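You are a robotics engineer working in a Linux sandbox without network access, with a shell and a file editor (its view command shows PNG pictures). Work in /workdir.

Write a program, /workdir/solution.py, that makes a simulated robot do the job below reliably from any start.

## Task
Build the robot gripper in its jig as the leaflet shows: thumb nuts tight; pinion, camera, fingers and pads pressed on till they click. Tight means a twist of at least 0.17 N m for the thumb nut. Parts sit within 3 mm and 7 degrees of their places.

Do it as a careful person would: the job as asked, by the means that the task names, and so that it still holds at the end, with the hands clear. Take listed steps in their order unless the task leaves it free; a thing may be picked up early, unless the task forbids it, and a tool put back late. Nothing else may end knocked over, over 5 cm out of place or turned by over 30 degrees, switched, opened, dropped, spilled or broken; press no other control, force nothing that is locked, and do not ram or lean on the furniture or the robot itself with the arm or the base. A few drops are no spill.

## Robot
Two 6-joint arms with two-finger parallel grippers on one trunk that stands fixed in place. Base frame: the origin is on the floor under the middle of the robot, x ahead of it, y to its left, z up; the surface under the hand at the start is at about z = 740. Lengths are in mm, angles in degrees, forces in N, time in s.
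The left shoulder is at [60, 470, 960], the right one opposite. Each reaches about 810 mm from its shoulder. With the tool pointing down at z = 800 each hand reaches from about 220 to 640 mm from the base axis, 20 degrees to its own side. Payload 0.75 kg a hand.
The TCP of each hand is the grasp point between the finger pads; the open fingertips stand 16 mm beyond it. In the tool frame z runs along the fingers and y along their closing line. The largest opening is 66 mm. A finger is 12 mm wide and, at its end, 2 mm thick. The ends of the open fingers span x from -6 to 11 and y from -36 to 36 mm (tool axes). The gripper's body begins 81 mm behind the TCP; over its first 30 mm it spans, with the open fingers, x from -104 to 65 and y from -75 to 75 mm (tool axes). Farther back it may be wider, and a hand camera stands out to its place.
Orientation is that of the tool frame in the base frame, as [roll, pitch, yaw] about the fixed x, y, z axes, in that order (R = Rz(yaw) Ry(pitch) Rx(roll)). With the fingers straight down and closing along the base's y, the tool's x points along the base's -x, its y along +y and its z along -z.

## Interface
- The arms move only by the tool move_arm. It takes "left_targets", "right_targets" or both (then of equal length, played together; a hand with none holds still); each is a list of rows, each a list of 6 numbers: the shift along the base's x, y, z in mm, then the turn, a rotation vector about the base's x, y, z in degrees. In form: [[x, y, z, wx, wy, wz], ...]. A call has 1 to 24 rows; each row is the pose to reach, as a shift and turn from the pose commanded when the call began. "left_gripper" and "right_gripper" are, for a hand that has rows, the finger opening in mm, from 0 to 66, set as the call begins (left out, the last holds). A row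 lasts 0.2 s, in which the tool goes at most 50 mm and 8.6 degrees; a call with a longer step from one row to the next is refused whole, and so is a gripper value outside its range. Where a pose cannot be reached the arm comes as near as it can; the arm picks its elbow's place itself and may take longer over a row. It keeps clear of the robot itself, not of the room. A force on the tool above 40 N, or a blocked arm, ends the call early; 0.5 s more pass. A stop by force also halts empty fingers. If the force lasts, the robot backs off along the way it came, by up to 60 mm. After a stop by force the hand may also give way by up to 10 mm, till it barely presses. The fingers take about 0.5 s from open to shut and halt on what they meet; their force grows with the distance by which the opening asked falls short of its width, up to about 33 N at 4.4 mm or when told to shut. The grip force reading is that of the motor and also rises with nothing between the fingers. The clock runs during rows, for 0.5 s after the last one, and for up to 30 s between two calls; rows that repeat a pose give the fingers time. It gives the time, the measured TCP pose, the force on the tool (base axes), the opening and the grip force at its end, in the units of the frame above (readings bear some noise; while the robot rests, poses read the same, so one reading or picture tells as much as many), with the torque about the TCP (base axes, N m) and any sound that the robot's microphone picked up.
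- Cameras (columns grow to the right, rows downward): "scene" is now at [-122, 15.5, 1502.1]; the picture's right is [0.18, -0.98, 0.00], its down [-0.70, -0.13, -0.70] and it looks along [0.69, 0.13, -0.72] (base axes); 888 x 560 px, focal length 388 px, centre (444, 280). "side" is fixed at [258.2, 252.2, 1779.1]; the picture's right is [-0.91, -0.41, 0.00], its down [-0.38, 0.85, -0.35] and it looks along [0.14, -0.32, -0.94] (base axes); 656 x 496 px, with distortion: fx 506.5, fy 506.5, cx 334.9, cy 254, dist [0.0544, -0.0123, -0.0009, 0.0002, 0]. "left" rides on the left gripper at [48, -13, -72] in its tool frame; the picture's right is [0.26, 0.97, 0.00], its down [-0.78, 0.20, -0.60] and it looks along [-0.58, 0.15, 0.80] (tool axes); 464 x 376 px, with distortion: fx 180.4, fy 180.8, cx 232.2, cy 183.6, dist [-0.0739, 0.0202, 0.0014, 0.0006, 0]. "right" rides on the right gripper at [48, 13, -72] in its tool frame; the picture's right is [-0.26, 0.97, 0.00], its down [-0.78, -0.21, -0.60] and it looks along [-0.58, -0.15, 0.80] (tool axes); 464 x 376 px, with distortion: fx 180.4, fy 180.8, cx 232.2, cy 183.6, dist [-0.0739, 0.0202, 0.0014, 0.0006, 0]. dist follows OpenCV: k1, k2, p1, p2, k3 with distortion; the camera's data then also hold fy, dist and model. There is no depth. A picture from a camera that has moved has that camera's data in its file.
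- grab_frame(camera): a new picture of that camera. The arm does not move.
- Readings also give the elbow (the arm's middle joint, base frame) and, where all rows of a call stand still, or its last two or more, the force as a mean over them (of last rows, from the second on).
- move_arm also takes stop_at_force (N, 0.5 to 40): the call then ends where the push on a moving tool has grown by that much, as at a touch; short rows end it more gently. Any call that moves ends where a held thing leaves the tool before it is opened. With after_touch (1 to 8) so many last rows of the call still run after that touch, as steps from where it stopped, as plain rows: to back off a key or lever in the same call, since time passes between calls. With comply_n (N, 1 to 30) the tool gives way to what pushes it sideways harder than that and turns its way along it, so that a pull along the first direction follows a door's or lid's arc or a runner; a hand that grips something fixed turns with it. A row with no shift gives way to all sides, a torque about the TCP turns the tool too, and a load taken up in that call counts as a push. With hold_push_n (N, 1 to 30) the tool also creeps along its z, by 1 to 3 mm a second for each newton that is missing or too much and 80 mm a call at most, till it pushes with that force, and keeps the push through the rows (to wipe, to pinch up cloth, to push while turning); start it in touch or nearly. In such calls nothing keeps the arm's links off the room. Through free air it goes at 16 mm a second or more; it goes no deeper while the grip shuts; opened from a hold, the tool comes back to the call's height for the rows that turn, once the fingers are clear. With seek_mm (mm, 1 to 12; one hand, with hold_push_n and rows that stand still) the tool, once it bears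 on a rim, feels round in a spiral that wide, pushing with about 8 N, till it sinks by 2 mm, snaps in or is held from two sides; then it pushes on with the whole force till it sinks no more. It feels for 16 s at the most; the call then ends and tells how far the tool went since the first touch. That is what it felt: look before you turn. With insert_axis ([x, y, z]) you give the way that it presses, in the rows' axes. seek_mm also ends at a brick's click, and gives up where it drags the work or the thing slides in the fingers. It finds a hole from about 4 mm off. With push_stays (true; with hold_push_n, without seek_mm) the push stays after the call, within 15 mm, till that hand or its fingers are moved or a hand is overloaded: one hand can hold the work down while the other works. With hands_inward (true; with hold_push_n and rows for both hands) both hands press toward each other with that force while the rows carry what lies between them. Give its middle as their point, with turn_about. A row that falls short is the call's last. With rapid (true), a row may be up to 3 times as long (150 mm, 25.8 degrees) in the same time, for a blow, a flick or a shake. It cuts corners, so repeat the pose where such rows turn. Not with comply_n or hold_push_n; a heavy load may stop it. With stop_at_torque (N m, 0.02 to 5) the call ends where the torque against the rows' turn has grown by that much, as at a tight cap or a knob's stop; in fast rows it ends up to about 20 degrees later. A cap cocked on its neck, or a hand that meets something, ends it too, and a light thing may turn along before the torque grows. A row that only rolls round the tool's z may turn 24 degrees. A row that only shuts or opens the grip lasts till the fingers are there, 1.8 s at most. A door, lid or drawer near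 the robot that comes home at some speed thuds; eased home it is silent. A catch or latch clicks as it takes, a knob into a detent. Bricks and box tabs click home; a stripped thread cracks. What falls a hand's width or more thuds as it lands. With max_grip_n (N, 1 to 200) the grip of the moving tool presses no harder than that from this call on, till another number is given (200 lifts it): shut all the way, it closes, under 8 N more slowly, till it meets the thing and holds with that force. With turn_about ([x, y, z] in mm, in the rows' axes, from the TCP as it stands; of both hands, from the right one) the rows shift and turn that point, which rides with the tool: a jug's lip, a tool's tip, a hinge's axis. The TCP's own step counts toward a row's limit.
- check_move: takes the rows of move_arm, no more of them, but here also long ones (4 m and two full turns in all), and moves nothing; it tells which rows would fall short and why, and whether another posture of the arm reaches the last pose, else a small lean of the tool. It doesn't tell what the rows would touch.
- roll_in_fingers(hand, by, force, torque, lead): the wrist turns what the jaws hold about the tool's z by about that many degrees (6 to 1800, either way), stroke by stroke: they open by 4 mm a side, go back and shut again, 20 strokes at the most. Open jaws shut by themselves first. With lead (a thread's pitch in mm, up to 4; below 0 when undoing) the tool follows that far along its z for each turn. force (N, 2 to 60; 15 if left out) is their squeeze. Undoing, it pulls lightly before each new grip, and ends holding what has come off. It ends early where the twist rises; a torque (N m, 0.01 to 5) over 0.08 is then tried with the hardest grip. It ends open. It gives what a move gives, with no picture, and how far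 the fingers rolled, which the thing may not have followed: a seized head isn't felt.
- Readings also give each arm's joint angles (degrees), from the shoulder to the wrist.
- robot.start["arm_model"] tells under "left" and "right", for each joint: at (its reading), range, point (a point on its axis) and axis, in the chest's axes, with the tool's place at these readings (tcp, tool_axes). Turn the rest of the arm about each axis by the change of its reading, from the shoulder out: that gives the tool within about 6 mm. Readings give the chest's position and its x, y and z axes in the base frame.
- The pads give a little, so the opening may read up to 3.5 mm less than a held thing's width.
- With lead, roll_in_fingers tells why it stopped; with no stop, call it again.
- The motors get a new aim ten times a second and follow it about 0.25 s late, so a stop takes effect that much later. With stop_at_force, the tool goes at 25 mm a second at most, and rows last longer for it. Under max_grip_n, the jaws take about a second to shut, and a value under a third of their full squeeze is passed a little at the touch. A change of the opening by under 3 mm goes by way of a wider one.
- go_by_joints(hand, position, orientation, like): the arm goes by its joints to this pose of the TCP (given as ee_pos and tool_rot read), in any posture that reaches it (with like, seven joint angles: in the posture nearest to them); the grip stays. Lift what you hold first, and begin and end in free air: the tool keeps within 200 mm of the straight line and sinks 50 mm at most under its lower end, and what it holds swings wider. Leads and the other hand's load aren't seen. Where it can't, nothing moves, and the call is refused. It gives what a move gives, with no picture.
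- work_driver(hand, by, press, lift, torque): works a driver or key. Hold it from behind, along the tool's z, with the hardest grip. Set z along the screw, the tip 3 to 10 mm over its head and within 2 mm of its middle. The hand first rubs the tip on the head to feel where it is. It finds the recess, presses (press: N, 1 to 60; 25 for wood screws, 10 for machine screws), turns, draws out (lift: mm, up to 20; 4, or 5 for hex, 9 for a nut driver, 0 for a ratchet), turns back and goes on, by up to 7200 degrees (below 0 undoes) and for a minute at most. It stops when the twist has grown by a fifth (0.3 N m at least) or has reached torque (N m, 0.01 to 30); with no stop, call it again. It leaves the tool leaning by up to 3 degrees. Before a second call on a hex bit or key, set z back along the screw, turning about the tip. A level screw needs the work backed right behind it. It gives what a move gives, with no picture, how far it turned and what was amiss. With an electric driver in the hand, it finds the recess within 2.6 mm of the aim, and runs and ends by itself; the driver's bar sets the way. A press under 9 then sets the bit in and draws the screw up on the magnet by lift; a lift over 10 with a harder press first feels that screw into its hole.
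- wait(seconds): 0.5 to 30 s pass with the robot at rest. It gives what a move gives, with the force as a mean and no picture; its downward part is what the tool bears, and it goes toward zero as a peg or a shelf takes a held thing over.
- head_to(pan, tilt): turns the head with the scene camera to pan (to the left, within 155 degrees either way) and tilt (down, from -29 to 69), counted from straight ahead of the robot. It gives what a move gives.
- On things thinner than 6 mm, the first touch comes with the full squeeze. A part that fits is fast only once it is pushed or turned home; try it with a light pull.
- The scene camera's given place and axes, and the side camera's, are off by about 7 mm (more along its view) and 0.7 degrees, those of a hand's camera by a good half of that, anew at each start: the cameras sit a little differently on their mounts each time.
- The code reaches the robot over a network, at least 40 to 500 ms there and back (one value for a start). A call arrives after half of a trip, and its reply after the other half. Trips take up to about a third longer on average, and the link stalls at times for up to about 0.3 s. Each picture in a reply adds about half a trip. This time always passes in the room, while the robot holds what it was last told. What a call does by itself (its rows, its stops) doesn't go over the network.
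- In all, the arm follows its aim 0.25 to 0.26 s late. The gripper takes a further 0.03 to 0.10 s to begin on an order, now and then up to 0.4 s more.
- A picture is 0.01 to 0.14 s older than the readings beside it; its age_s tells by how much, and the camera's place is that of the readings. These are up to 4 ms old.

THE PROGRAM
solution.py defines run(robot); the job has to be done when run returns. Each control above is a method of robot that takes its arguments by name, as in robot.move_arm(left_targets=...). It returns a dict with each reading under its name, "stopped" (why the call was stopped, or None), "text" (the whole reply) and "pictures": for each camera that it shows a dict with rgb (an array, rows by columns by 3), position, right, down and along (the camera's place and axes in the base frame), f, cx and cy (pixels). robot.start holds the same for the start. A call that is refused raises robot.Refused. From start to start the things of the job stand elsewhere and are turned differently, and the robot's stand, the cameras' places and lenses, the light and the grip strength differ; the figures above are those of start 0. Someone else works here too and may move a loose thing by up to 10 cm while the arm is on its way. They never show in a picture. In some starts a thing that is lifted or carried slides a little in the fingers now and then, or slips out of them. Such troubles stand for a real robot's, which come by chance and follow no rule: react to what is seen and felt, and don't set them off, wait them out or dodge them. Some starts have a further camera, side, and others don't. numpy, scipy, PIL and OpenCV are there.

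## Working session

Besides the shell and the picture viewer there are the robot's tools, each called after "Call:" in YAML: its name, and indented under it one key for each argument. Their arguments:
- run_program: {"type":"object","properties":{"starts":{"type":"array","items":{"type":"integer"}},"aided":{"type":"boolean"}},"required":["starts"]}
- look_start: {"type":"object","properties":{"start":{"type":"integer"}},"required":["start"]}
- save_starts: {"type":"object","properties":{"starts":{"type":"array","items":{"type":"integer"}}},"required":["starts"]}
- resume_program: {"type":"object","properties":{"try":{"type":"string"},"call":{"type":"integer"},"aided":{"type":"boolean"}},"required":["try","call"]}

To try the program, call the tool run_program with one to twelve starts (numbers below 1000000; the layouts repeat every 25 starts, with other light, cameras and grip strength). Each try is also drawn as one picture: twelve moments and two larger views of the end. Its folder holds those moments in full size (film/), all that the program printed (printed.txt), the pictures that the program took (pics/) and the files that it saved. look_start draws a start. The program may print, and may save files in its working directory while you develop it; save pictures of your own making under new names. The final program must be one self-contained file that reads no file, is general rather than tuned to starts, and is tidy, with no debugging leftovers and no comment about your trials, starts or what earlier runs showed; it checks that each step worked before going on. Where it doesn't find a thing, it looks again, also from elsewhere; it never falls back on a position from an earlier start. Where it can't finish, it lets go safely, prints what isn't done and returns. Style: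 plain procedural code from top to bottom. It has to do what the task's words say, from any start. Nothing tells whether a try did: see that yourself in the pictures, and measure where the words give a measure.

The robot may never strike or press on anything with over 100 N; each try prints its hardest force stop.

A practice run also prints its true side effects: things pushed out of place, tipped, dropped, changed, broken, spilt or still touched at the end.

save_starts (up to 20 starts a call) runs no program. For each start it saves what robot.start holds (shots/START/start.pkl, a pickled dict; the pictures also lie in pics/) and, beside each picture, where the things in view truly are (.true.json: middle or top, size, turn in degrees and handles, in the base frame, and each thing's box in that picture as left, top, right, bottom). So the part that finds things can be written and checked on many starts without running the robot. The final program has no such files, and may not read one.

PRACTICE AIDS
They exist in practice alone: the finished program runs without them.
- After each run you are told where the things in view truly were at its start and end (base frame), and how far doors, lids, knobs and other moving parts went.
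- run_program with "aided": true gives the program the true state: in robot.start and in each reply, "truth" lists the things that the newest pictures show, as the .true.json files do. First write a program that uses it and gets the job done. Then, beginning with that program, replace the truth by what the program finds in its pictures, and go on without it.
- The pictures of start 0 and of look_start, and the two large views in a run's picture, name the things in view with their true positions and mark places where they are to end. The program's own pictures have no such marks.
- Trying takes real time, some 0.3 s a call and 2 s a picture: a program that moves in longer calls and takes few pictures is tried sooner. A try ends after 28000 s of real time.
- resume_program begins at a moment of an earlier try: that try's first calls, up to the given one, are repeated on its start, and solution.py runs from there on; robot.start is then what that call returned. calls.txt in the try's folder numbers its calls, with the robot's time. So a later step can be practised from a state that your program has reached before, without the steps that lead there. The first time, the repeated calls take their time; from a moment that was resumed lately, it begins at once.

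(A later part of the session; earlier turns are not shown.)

```bash
cd /workdir; cat dev/src/f_look.py dev/src/g_find.py dev/src/h_plan.py
```

```text
# ---------------------------------------------------------------- looking

def snap(arm):
    reply = world.robot.grab_frame(camera=arm.hand)
    view = make_view(reply["pictures"][arm.hand])
    world.heard += reply["text"]
    arm.q = sharpened(arm.hand, arm.q, view.T @ inverse(arm.mount))
    refresh()
    view.camera, view.T = arm.camera, arm.camera.T
    return view


def in_the_way(view, body):
    """The bodies that may hide a part of this one."""
    bodies = [other for other in solid_bodies() if other is not body
              and not (other.kind.endswith("palm") and other.parent is view.camera.parent)] + [body]
    towards = np.array([apply(other.T, other.shape.middle) for other in bodies]) - view.T[:3, 3]
    away, radius = np.linalg.norm(towards, axis=1), np.array([other.shape.radius + 3 for other in bodies])
    half = np.where(radius < away, np.arcsin(np.minimum(radius / away, 1)), np.pi)
    apart = np.arccos(np.clip(unit(towards) @ unit(towards[-1]), -1, 1))
    return list(itertools.compress(bodies, (apart < half + half[-1]) & (away - radius < away[-1] + radius[-1])))


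def evidence(view, body, line, reach):
    """What the edges near an outline say of the body's pose: information, pull, and how well they fit."""
    found, clear = find_edges(view, line, reach)
    J = np.c_[np.einsum("nij,nj->ni", lever(line.points, PIVOT, line.slopes), line.normal), line.contour]
    near = 1 / (1 + (found / max(reach / 3.5, 0.5)) ** 2)
    weight = clear * near ** 1.5 * np.minimum(line.length, 6) / 3 / max(reach / 5, 0.4) ** 2
    A, g = J.T @ (J * weight[:, None]), J.T @ (weight * found)

    # Blur makes an outline look a little wider or narrower, and no model is exact.
    width = A[:6, 6] / (A[6, 6] + 1 / 0.25 ** 2)
    A, g = A[:6, :6] - np.outer(width, A[6, :6]), g[:6] - width * g[6]
    middle = body.T @ frame(body.shape.middle)
    flaw = np.c_[own_twists(middle) * np.repeat([0.08, 0.2 / body.shape.radius / DEG], 3),
                 np.r_[middle[:3, 3] - view.T[:3, 3], 0, 0, 0] * 0.15 / body.shape.radius]
    soften = np.linalg.inv(np.eye(6) + A @ flaw @ flaw.T)
    share = line.length * np.where(line.contour, 1.0, 0.5)
    return soften @ A, soften @ g, np.sqrt(clear) * (abs(found) < 1.0) @ share / share.sum()


def observe(view, body, least=0.45, keep=True):
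    """Finds a body near where it is expected and, if it fits well enough, takes that in. Returns the fit."""
    view.T = view.camera.T
    if not in_picture(view, project(view, apply(body.T, body.shape.corners))[0]).any():
        return None
    others = in_the_way(view, body)
    line = outline(view, body, others)
    if line.length.sum() < 25:
        return None
    memory, step = remember(), np.zeros(len(world.cov))
    H = body.J - view.camera.J
    S = H @ world.cov @ H.T + 1e-8 * np.eye(6)
    J = np.einsum("nij,nj->ni", lever(line.points, PIVOT, line.slopes), line.normal)
    if np.sqrt(np.mean(dot(J @ S, J))) > 1.2:
        wanted = inverse(view.T) @ search(view, body, line, np.linalg.cholesky(S) * 1.3) @ body.T
        for _ in range(3):
            motion = view.camera.T @ wanted @ inverse(body.T)
            step += world.cov @ H.T @ np.linalg.solve(S + 1e-3 * np.eye(6), offset(frame(PIVOT), motion @ frame(PIVOT)))
            correct(memory, step)
    for reach in (4, 3, 2, 1.5):
        view.T, H = view.camera.T, body.J - view.camera.J
        line = outline(view, body, others, line.index if reach in (3, 1.5) else None)
        if line.length.sum() < 20:
            fit = 0.0
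            break
        A, g, fit = evidence(view, body, line, reach)
        gain = world.cov @ H.T @ np.linalg.inv(np.eye(6) + A @ H @ world.cov @ H.T)
        step = gain @ (g + A @ H @ step)
        correct(memory, step)
    if keep and fit >= least:
        world.cov = world.cov - gain @ A @ (H @ world.cov)
        world.cov = (world.cov + world.cov.T) / 2
    else:
        correct(memory, 0 * step)
    view.T = view.camera.T
    return fit


# ---------------------------------------------------------------- finding parts by colour and shape

def tints(view):
    """Each pixel's red against green and green against blue, and its brightness, as logarithms."""
    red, green, blue = np.log(view.soft + 8).transpose(2, 0, 1)
    return np.dstack([red - green, green - blue]), green


def table_tint(view):
    pixels = np.mgrid[5:view.rgb.shape[1]:8, 5:view.rgb.shape[0]:8].reshape(2, -1).T
    spots = on_level(view, pixels, TABLE)
    shown = on_table(spots, 50) & unhidden(view, spots, [arm.tool for arm in world.arms])
    return np.median(tints(view)[0][pixels[shown, 1], pixels[shown, 0]], 0)


def on_table(points, margin=0.0):
    """Whether points lie over the part of the table that is in front of the leaflet."""
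    ahead, aside, _ = (points - world.jig.T[:3, 3]).T
    return (ahead > margin - 330) & (ahead < np.where(abs(aside) > 300, 300, 190) - margin) & (abs(aside) < 610 - margin)


def colours(view):
    """For each stuff, the pixels that may show it."""
    if view.colours is None:
        tint, light = tints(view)
        u, w = (tint - view.camera.tint).transpose(2, 0, 1)
        hue, strength = np.arctan2(w, u) / DEG, np.hypot(u, w)
        warmth = cv2.GaussianBlur(u + w, (0, 0), 0.9)
        table = ((abs(warmth) < 0.05) & (strength < 0.15)) * np.exp(light - 5) + 1e-4
        dark = light < cv2.blur(light * table, (51, 51)) / cv2.blur(table, (51, 51)) - 0.52
        found = {name: (hue > low) & (hue < high) & (strength > least) for name, low, high, least in (
            ("red", -15, 24, 0.33), ("orange", 24, 58, 0.38), ("brass", 60, 100, 0.36),
            ("green", 105, 175, 0.2), ("blue", -165, -100, 0.2))}
        vivid = cv2.dilate((strength > 0.33).astype(np.uint8), np.ones((5, 5))) > 0
        pale = (warmth > 0.065) & ~vivid & ~dark
        view.colours = dict(found, yellow=found["brass"], black=dark & (strength < 0.3) & ~found["green"], white=pale, steel=pale)
    return view.colours


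def stuffs_of(kind):
    return {solid[0] for solid in shape_of(kind).solids}


def colour_mask(view, kind):
    return np.any([colours(view)[stuff] for stuff in stuffs_of(kind)], 0).astype(np.uint8)


def paint(view, shape, T, canvas=None, corner=(0, 0)):
    """Fills the pixels that a shape covers."""
    canvas = np.zeros(view.rgb.shape[:2], np.uint8) if canvas is None else canvas
    pixels = np.rint((project(view, apply(T, shape.probes))[0] - corner) * 8).astype(np.int32)
    for members in shape.members:
        cv2.fillConvexPoly(canvas, cv2.convexHull(pixels[members]), 1, cv2.LINE_8, 3)
    return canvas


def grown(mask, pixels):
    return cv2.dilate(mask, cv2.getStructuringElement(cv2.MORPH_ELLIPSE, (2 * pixels + 1,) * 2))


def keep_view(view):
    """Ties a picture to the camera's present pose, and notes which pixels the robot hides."""
    covered = None
    for body in solid_bodies():
        if body.shape.solids[0][0] == "robot" and body.parent is not view.camera.parent:
            if project(view, apply(body.T, body.shape.middle))[1] > 20:
                covered = paint(view, body.shape, body.T, covered)
    view.open = 1 - grown(covered, 3)
    view.camera = Record(T=view.T, J=0, parent=world.table, tint=view.camera.tint)
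    return view


def overlap(view, kind, T):
    """How well a part at a pose fills a patch of its colour, from 0 to 1, and how many of its pixels show."""
    shape = shape_of(kind)
    pixels, depth = project(view, apply(T, shape.corners))
    if in_picture(view, pixels).mean() < 0.6 or depth.min() < 20:
        return 0.0, 0
    (left, top), (right, bottom) = np.maximum(pixels.min(0) - 6, 0).astype(int), (pixels.max(0) + 7).astype(int)
    window = np.s_[top:bottom, left:right]
    mask, shown = colour_mask(view, kind)[window], view.open[window]
    whole = paint(view, shape, T, np.zeros_like(mask), (left, top))
    inside, around = whole & shown, (grown(whole, 3) - grown(whole, 1)) & shown
    if inside.sum() < 0.6 * whole.sum() or not around.any():
        return 0.0, 0
    return mask[inside > 0].mean() * (1 - mask[around > 0].mean()), int(inside.sum())


def floor_under(view, pixel):
    """The height of the table or of the work where a pixel looks."""
    eye, spot = view.T[:3, 3], on_level(view, pixel, TABLE)
    share = min(cast(body.shape, body.T, eye, spot)[0][0] for body in solid_bodies() if body.built)
    return eye[2] + min(share, 1) * (TABLE - eye[2])


def guesses_in(view, kind, rests):
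    """Poses at which a part would cover one of the patches of its colour."""
    shape, mask = shape_of(kind), colour_mask(view, kind) & view.open
    _, _, stats, centres = cv2.connectedComponentsWithStats(cv2.morphologyEx(mask, cv2.MORPH_CLOSE, np.ones((2, 2))))
    for area, centre, rest in ((a, c, r) for a, c in zip(stats[1:, 4], centres[1:] - 0.5) if a > 20 for r in rests):
        floor = floor_under(view, centre)
        level = floor + apply(rest, shape.middle)[2]
        spot = on_level(view, centre, level)[0]
        if not on_table(spot) or np.linalg.norm(spot - view.T[:3, 3]) > 420:
            continue
        if not 0.2 < area / (paint(view, shape, standing(*spot[:2], floor) @ rest).sum() + 1) < 2.5:
            continue
        tried = []
        for yaw in range(0, max(SYMMETRY.get(kind, 360), 1) if abs(rest[2, 2]) > 0.99 else 360, 15):
            T = standing(*spot[:2], floor, yaw) @ rest
            for _ in range(2):
                moments = cv2.moments(paint(view, shape, T) & view.open, True)
                if moments["m00"]:
                    T[:3, 3] += spot - on_level(view, np.array([moments["m10"], moments["m01"]]) / moments["m00"], level)[0]
            tried.append((overlap(view, kind, T)[0], T))
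        scores = np.array([score for score, _ in tried])
        peaks = (scores >= np.roll(scores, 1)) & (scores >= np.roll(scores, -1)) & (scores > max(scores.max() - 0.1, 0.25))
        yield from sorted(itertools.compress(tried, peaks), key=lambda guess: -guess[0])[:4]


def apart(kind, A, B):
    """The distance and the angle between two poses of a part, leaving out turns that make no difference."""
    period, middle = SYMMETRY.get(kind, 360), shape_of(kind).middle
    between = inverse(A) @ B
    return np.linalg.norm(apply(between, middle) - middle), np.hypot(tilt_of(between), period and wrap(yaw_of(between), period))


def try_guess(views, part, T):
    """Fits a part to the pictures that show it best, from a guess; gives a score from 0 to 1."""
    views = sorted((view for view in views if overlap(view, part.kind, T)[1]), key=lambda view: -overlap(view, part.kind, T)[1])[:4]
    up = abs(T[2, :3])
    suppose(part, world.table, T, np.r_[2.5 - 1.8 * up, (0.3 if up[2] > 0.99 else 3) + 5 * up])
    fits = []
    for view in views:
        fits.append(observe(view, part, 0.25) or 0.0)
        loosen(part, [0.7, 0.7, 0.3, 0.1, 0.1, 0.5])
    scores, weights = np.array([overlap(view, part.kind, part.T) for view in views]).reshape(-1, 2).T
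    weights = np.sqrt(weights)
    return (scores + fits) @ weights / (2 * weights.sum() + 0.3 * weights.max(initial=1))


def spin_mask(part):
    """Leaves out the turn of a round part about its own axis."""
    return np.array([1, 1, 1, 1, 1, SYMMETRY.get(part.kind) != 0])


def lies_still(part, T):
    """Notes that a part rests at about this pose: flat on the table, if it is near that."""
    rests = [rest @ standing(0, 0, 0, yaw) for rest in rests_of(part.kind) for yaw in range(0, 360, SYMMETRY.get(part.kind, 360) or 2)]
    rest = max(rests, key=lambda rest: rest[2, :3] @ T[2, :3])
    if abs(T[2, 3] - rest[2, 3] - TABLE) < 4 and rest[2, :3] @ T[2, :3] > 0.99:
        T = standing(*apply(T, part.shape.middle)[:2], TABLE, yaw_of(T @ inverse(rest))) @ rest
    up = abs(T[2, :3])
    suppose(part, world.table, T, np.r_[2 - 1.8 * up, 0.2 + 2 * up] * spin_mask(part))


def identify(views, parts, fallen=False):
    """Looks for parts in kept pictures, and marks those that it finds as known."""
    found = []
    for part in parts:
        part.known = False
    for kind, part in {part.kind: part for part in parts}.items():
        rests, tried = rests_of(kind)[:None if fallen else 1], []
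        for _, T in sorted((guess for view in views for guess in guesses_in(view, kind, rests)), key=lambda guess: -guess[0]):
            fresh = all(np.any(np.array(apart(kind, T, old)) > [8, 20]) for old in tried)
            if fresh and len(tried) < (40 if fallen else 14) and has_room(part, T):
                tried.append(T)
                found.append((try_guess(views, part, T) - 0.03 * (T[2, 2] < 0.9), kind, part.T))
    for score, kind, T in sorted(found, key=lambda item: -item[0]):
        part = next((part for part in parts if part.kind == kind and not part.known), None)
        if part and score > (0.4 if kind == "roller" else 0.55) and has_room(part, T):
            part.known, part.score = True, score
            lies_still(part, T)
    return found


def has_room(part, T):
    others = [body for body in solid_bodies() if body is not part and body.shape.solids[0][0] != "robot"]
    return clearance(part.shape, T, others, 0) > -2.5 and not any(
        gaps(body.shape, apply(inverse(body.T) @ T, [part.shape.middle])).min() < 0 for body in others)


# ---------------------------------------------------------------- room for the hands

def obstacles(arm, *spared):
    """All that this arm's hand must keep clear of, but the table."""
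    spared = (arm.tool, arm.palm, arm.held, *spared)
    return [body for body in solid_bodies() if body not in spared] + [world.leaflet]


def things_around(part):
    return [body for body in (world.jig, world.housing, *world.parts) if body.known and body is not part] + [world.leaflet]


def bottom_of(shape, T):
    return (shape.corners @ T[2, :3]).min() + T[2, 3]


def top_of(shape, T):
    return (shape.corners @ T[2, :3]).max() + T[2, 3]


def hand_room(arm, T, opening, bodies, cap):
    """The gap around a hand at a pose; its palm counts as a little larger than it is."""
    palm = min(clearance(arm.palm.shape, T, bodies, cap + 5), bottom_of(arm.palm.shape, T) - TABLE) - 5
    return min(palm, clearance(fingers_shape(round(opening)), T, bodies, cap))


def way_is_clear(arm, start, end, opening, margin=14.0):
    bodies = obstacles(arm)
    for q in np.linspace(start, end, int((abs(end - start) / [2.5, 2.5, 3, 7, 7, 14]).max()) + 2):
        T = pose_at(arm, q)
        loads = [(fingers_shape(round(max(width, 0))), T) for width in (arm.opening, opening)] + [(arm.palm.shape, T)]
        loads += [(arm.held.shape, T @ arm.held.local)] if arm.held else []
        if any(min(bottom_of(*load) - TABLE, clearance(*load, bodies, margin)) < margin for load in loads):
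            return False
    return True


def travel(arm, T, opening=None, rest=2):
    """Takes the tool to a pose: up, over by the lowest way that is clear, and down."""
    ends = arm.tool.T, T
    for level in np.arange(min(end[2, 3] for end in ends), TABLE + 340, 25):
        start, end = (joints_near(arm, raised(pose, max(level - pose[2, 3], 0)), q).clip(JOINT_LOW - [0, 0, 5, 0, 0, 0], JOINT_HIGH)
                      for pose, q in zip(ends, (arm.q, joints_for(arm, T))))
        if way_is_clear(arm, start, end, arm.opening if opening is None else opening):
            if level > ends[0][2, 3] + 3:
                go(arm, [start], rest=0, pace=0.6)
            return go(arm, [end] + [joints_for(arm, T)] * int(level > T[2, 3]), opening, rest, 0.8)
    raise Trouble(f"the {arm.hand} arm has no clear way")


def park(arm):
    if np.linalg.norm(offset(arm.tool.T, parking(arm))[:3]) > 40:
        travel(arm, parking(arm), rest=0)


def strain(arm, poses):
    """How ill each of many tool poses suits an arm; infinite for those out of its reach."""
    q = joints_for(arm, poses)
    beyond = [(q[..., 1] - 57) / 6, (50 - q[..., 2]) / 14, (30 - q[..., 4]) / 12, (q[..., 4] - 105) / 12,
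              (abs(q[..., 3]) - 145) / 20, (abs(q[..., 5]) - 145) / 20, np.arccos(np.clip(-poses[..., 2, 2], -1, 1)) / DEG / 40]
    return np.where(within_limits(q), np.square(np.maximum(beyond, 0)).sum(0), np.inf)


def frames(positions, rotations):
    poses = np.tile(np.eye(4), (len(positions), 1, 1))
    poses[:, :3, :3], poses[:, :3, 3] = rotations, positions
    return poses


def viewpoint(arm, points, spared, other_eye=None, shunned=(), elevation=35):
    """A tool pose from which the hand's camera sees some points well, and from another side than other_eye."""
    middle, bodies = points.mean(0), obstacles(arm) + list(shunned)
    heading, lean, roll, away = np.array(list(itertools.product(
        range(0, 360, 15), (0, 15, 30, 42, 54, 66), (0, 45, -45, 90, -90, 180), (50, 70, 100, 140)))).T
    R = leaning(heading, lean, roll)
    poses = frames(middle - R[:, :, 0] * 12 - R[:, :, 2] * away[:, None], R)
    eyes = (poses @ arm.camera.local)[:, :3, 3]
    sight = unit(eyes - middle)
    cost = 0.1 * strain(arm, poses) + away / 50 + ((np.arcsin(sight[:, 2]) / DEG - elevation) / 20) ** 2
    cost += abs(joints_for(arm, poses) - arm.q).max(1) / 250
    if other_eye is not None:
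        cost += 3 * (sight @ unit(other_eye - middle)) ** 2
    for outermost in ((3, -34, 16, 1), (3, 34, 16, 1), (0, -70, -81, 1), (0, 70, -81, 1)):
        spots = (poses @ outermost)[:, :3]
        cost[spots[:, 2] < TABLE + 28] = np.inf
        for body in bodies:
            near = np.isfinite(cost) & (np.linalg.norm(spots - apply(body.T, body.shape.middle), axis=1) < body.shape.radius + 24)
            cost[near] += np.where(gaps(body.shape, apply(inverse(body.T), spots[near])).min(1) < 24, np.inf, 0)
    screens, order = [body for body in bodies if body not in spared], np.argsort(cost)[:min(np.isfinite(cost).sum(), 200)]
    for k in order:
        cost[k] += 4 * (1 - unhidden(Record(T=frame(eyes[k])), points, screens).mean())
    for k in order[np.argsort(cost[order])]:
        if all(hand_room(arm, raised(poses[k], up), 66, bodies, 16) >= 16 for up in (-4, 30, 70)):
            return poses[k]
    return None


# ---------------------------------------------------------------- choosing grips
#
# A hand can only reach the jig with its fingers leaning. Where no one grip suits both the place
# of a part and its seat, the part is set down on the table and gripped anew, by either hand.

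# Where the fingertips take a part: x, z, the heading along which the jaws lie, its width there, and a drawback.
SITES = {"battery": [(0, 27, 90, 18, 0), (0, 27, 0, 32, 0)], "controller": [(0, 27, 90, 14, 0), (0, 27, 0, 38, 0)],
         "servo": [(0, 27, 0, 20, 0), (0, 27, 90, 40, 0)], "deck": [(0, 2.5, 0, 58, 0), (-30, 2.5, 0, 58, 2)],
         "cover": [(0, 1.2, 0, 58, 0), (-30, 1.2, 0, 58, 3)] + [(0, 8, heading, 6, 2) for heading in (40, 65, 90, 115, 140)],
         "pinion": [(0, 3, 0, 17, 0)], "roller": [(2, 4.5, 0, 12, 0)], "spacer": [(0, 4, 0, 16, 0)],
         "camera": [(0, 4, 0, 24, 0)], "nut": [(0, 13, 0, 24, 0)], "rack": [(0, 18, 0, 10, 0), (0, 18, 90, 10, 0)],
         "finger": [(0, 6, 0, 22, 0), (0, 6, 90, 22, 0), (-1, 22, 0, 21, 0)], "pad": [(0, 10, 0, 24, 0), (0, 10, 90, 16, 0)]}


@functools.cache
def grips_of(kind, upright):
    """Tool poses in a part's own frame, the width that each spans, and their drawbacks."""
    most, grips = 56 if upright else 176, []
    for (x, z, heading, width, drawback), lean, roll in itertools.product(
            SITES[kind.split()[-1]], range(0 if kind in SYMMETRY else -most, most + 1, 4 if upright else 8), (0, 180)):
        R = leaning(heading, lean, roll)
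        deeper = np.interp(abs(lean), [56, 80, 100, 124], [0, 2.5, 2.5, 0])
        grips.append((frame(np.array([x, 0, z + 4.9 * abs(R[2, 0])]) - R @ (TIP - deeper * UP), R), width, drawback))
    return [np.array(column) for column in zip(*grips)]


def stances(kind, T):
    """The poses that are the same as T for this part."""
    period = SYMMETRY.get(kind, 360)
    if period == 0 and abs(T[2, 2]) < 0.9:
        T, period = T @ standing(0, 0, 0, np.arctan2(T[2, 1], T[2, 0]) / DEG), 180
    return [T @ standing(0, 0, 0, yaw) for yaw in range(0, 360, period or 10)]


def free_spots(part):
    """Places on the table with room around them."""
    taken = np.vstack([apply(body.T, body.shape.probes[::3])[:, :2] for body in [world.jig, *world.parts]
                       if body.known and body is not part])
    spots = np.mgrid[300:580:20, -400:401:20].reshape(2, -1).T
    room = np.array([np.linalg.norm(taken - spot, axis=1).min() for spot in spots])
    chosen = []
    for k in np.argsort(abs(spots[:, 0] - 420) / 20 - room.clip(0, 75)):
        if room[k] > 35 and all(np.linalg.norm(spots[k] - spot) > 70 for spot in chosen):
            chosen.append(spots[k])
    return chosen


def opening_at(arm, part, T, width):
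    """The widest useful opening with which the hand can come down on a part, and the room that is left then."""
    for spare in (12, 8, 5):
        room = min(hand_room(arm, raised(T, up), min(width + spare, 66), things_around(part), 8) for up in (0, 15, 35))
        if room > 3:
            break
    return min(width + spare, 66), room - (12 - spare) / 4


def shortfall(arm, part, T, width):
    """How far above a part's seat the hand has to let go of it."""
    bodies = things_around(part)
    for short in np.arange(0, part.seat.drop + 0.1, 1.5):
        if all(hand_room(arm, raised(T, short + up), min(width + 4, 66), bodies, 2) > 1 for up in (0, 10, 25)):
            return short
    return np.inf


def crowding(arm, part, pose, T, width, group):
    """What it costs that things are in the way of a grip at a part's place (group 0), its seat (1) or on the table."""
    if group == 1:
        return 0.2 * shortfall(arm, part, T, width) + 20 * (width < 8)
    if group > 1 and clearance(part.shape, pose, things_around(part), 12) < 12:
        return np.inf
    room = opening_at(arm, part, T, width)[1]
    return (8 - room) ** 2 / 12 if room > -1 and bottom_of(fingers_shape(width), T) > TABLE + 0.3 else np.inf


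def cheapest_route(cost, groups):
    """The hops (arm, pose taken at, grip, pose left at) that lead from group 0 to group 1."""
    firsts = np.flatnonzero(np.diff(groups, prepend=-1))
    left = np.where(groups == 1, 0, np.inf).astype(np.float32)
    for _ in range(5):
        leaving = cost + left[:, None]
        taking = cost + leaving.min(1, keepdims=True) + 3
        before, left = left, np.minimum(left, np.minimum.reduceat(taking.min((0, 2)), firsts)[groups])
        if left[0] == before[0] < np.inf:
            break
    route, group = [], 0
    while group != 1 and left[0] < np.inf:
        members = np.flatnonzero(groups == group)
        arm, member, hold = np.unravel_index(taking[:, members].argmin(), taking[:, members].shape)
        route.append((arm, members[member], hold, leaving[arm, :, hold].argmin()))
        group = groups[route[-1][3]]
    return route


def plan_hop(part, whim):
    """The first hop of the best way to bring a part to its seat; some whim leads to other ways than before."""
    upright = tilt_of(part.T) < 20
    holds, widths, drawbacks = grips_of(part.kind, upright)
    drawbacks = drawbacks + whim * RANDOM.random(len(holds))
    places = [part.T, seat_pose(part)]
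    for spot, rest in itertools.product(free_spots(part)[:24 if upright else 10], rests_of(part.kind)[:1 if upright else None]):
        period = max(SYMMETRY.get(part.kind, 360), 1) if abs(rest[2, 2]) > 0.99 else 360
        places += [standing(*spot, TABLE, yaw) @ rest for yaw in range(0, period, 15 if upright else 30)]
    groups, poses = map(np.array, zip(*[(k, T) for k, place in enumerate(places) for T in stances(part.kind, place)]))
    cost = np.full((2, len(poses), len(holds)), np.inf, np.float32)
    for k, (group, pose) in enumerate(zip(groups, poses)):
        tools = pose @ holds
        level = (abs(tools[:, 2, 1]) < (0.1 if group else 0.35)) & (tools[:, 2, 2] < (-0.54 if group == 1 else -0.65))
        for side, arm in enumerate(world.arms):
            cost[side, k, level] = strain(arm, tools[level]) + drawbacks[level] + np.linalg.norm(pose[:3, 3] - part.T[:3, 3]) / 400
            if group == 1:
                cost[side, k, level] += 1.5 * strain(arm, raised(pose, part.seat.mouth + 15) @ holds[level])
            if group == 1 and part.seat.fixing == "screw":
                turned = pose @ standing(0, 0, 0, -60) @ holds[level]
                wraps = abs(joints_for(arm, turned) - joints_for(arm, tools[level])).max(1, initial=0) > 170
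                cost[side, k, level] += np.where(wraps, np.inf, strain(arm, turned))
    checked = set()
    while route := cheapest_route(cost, groups):
        entries = {(side, k, hold) for side, start, hold, end in route for k in (start, end)} - checked
        if not entries:
            side, start, hold, end = route[0]
            spin = inverse(poses[end]) @ places[groups[end]]
            return Record(arm=world.arms[side], start=poses[start] @ spin, hold=inverse(spin) @ holds[hold], width=widths[hold],
                          goal=places[groups[end]], last=groups[end] == 1)
        for side, k, hold in entries:
            cost[side, k, hold] += crowding(world.arms[side], part, poses[k], poses[k] @ holds[hold], widths[hold], groups[k])
        checked |= entries
    raise Trouble(f"no grip brings the {part.kind} to its place")


# ---------------------------------------------------------------- the leaflet's steps
#
# Each part in its order: the part that guides it; its x, y, z and turn on that one; how high above
# this seat it meets its guide; how far it may slide down by itself; and how it is made fast.

STEPS = [("battery", "housing", (-50, 0, 4.5, 0), 31.5, 12, None),
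         ("controller", "housing", (34, 0, 4.5, 0), 31.5, 12, None),
         ("servo", "housing", (-10, 0, 4.5, 0), 31.5, 12, None),
         ("deck", "housing", (0, 0, 36.6, 0), 43, 3, None),
         ("pinion", "servo", (10, 0, 44.4, 0), 10.5, 0, "click"),
         ("blue rack", "deck", (-38, 0, 11.5, 180), 11, 0, None),
         ("orange rack", "deck", (38, 0, 11.5, 0), 11, 0, None),
         ("spacer", "housing", (-72, 0, 48.2, 0), 31.4, 6, None),
         ("spacer", "housing", (72, 0, 48.2, 0), 31.4, 6, None),
         ("roller", "deck", (0, 23.45, 11.5, 0), 10.5, 6, None),
         ("roller", "deck", (0, -23.45, 11.5, 0), 10.5, 6, None),
         ("cover", "housing", (0, 0, 61.2, 0), 18.4, 0, None),
         ("palm camera", "cover", (0, 0, 7, 0), 7.9, 0, "click"),
         ("thumb nut", "housing", (-72, 0, 68.5, 0), 11.1, 0, "screw"),
         ("thumb nut", "housing", (72, 0, 68.5, 0), 11.1, 0, "screw"),
         ("blue finger", "blue rack", (0, 0, 21, 0), 11.5, 0, "click"),
         ("orange finger", "orange rack", (0, 0, 21, 0), 11.5, 0, "click"),
         ("blue pad", "blue finger", (-4.7, 0, 40, 0), 19.2, 0, "click"),
         ("orange pad", "orange finger", (-4.7, 0, 40, 0), 19.2, 0, "click")]


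def seat_pose(part):
    return part.seat.base.T @ part.seat.local
```

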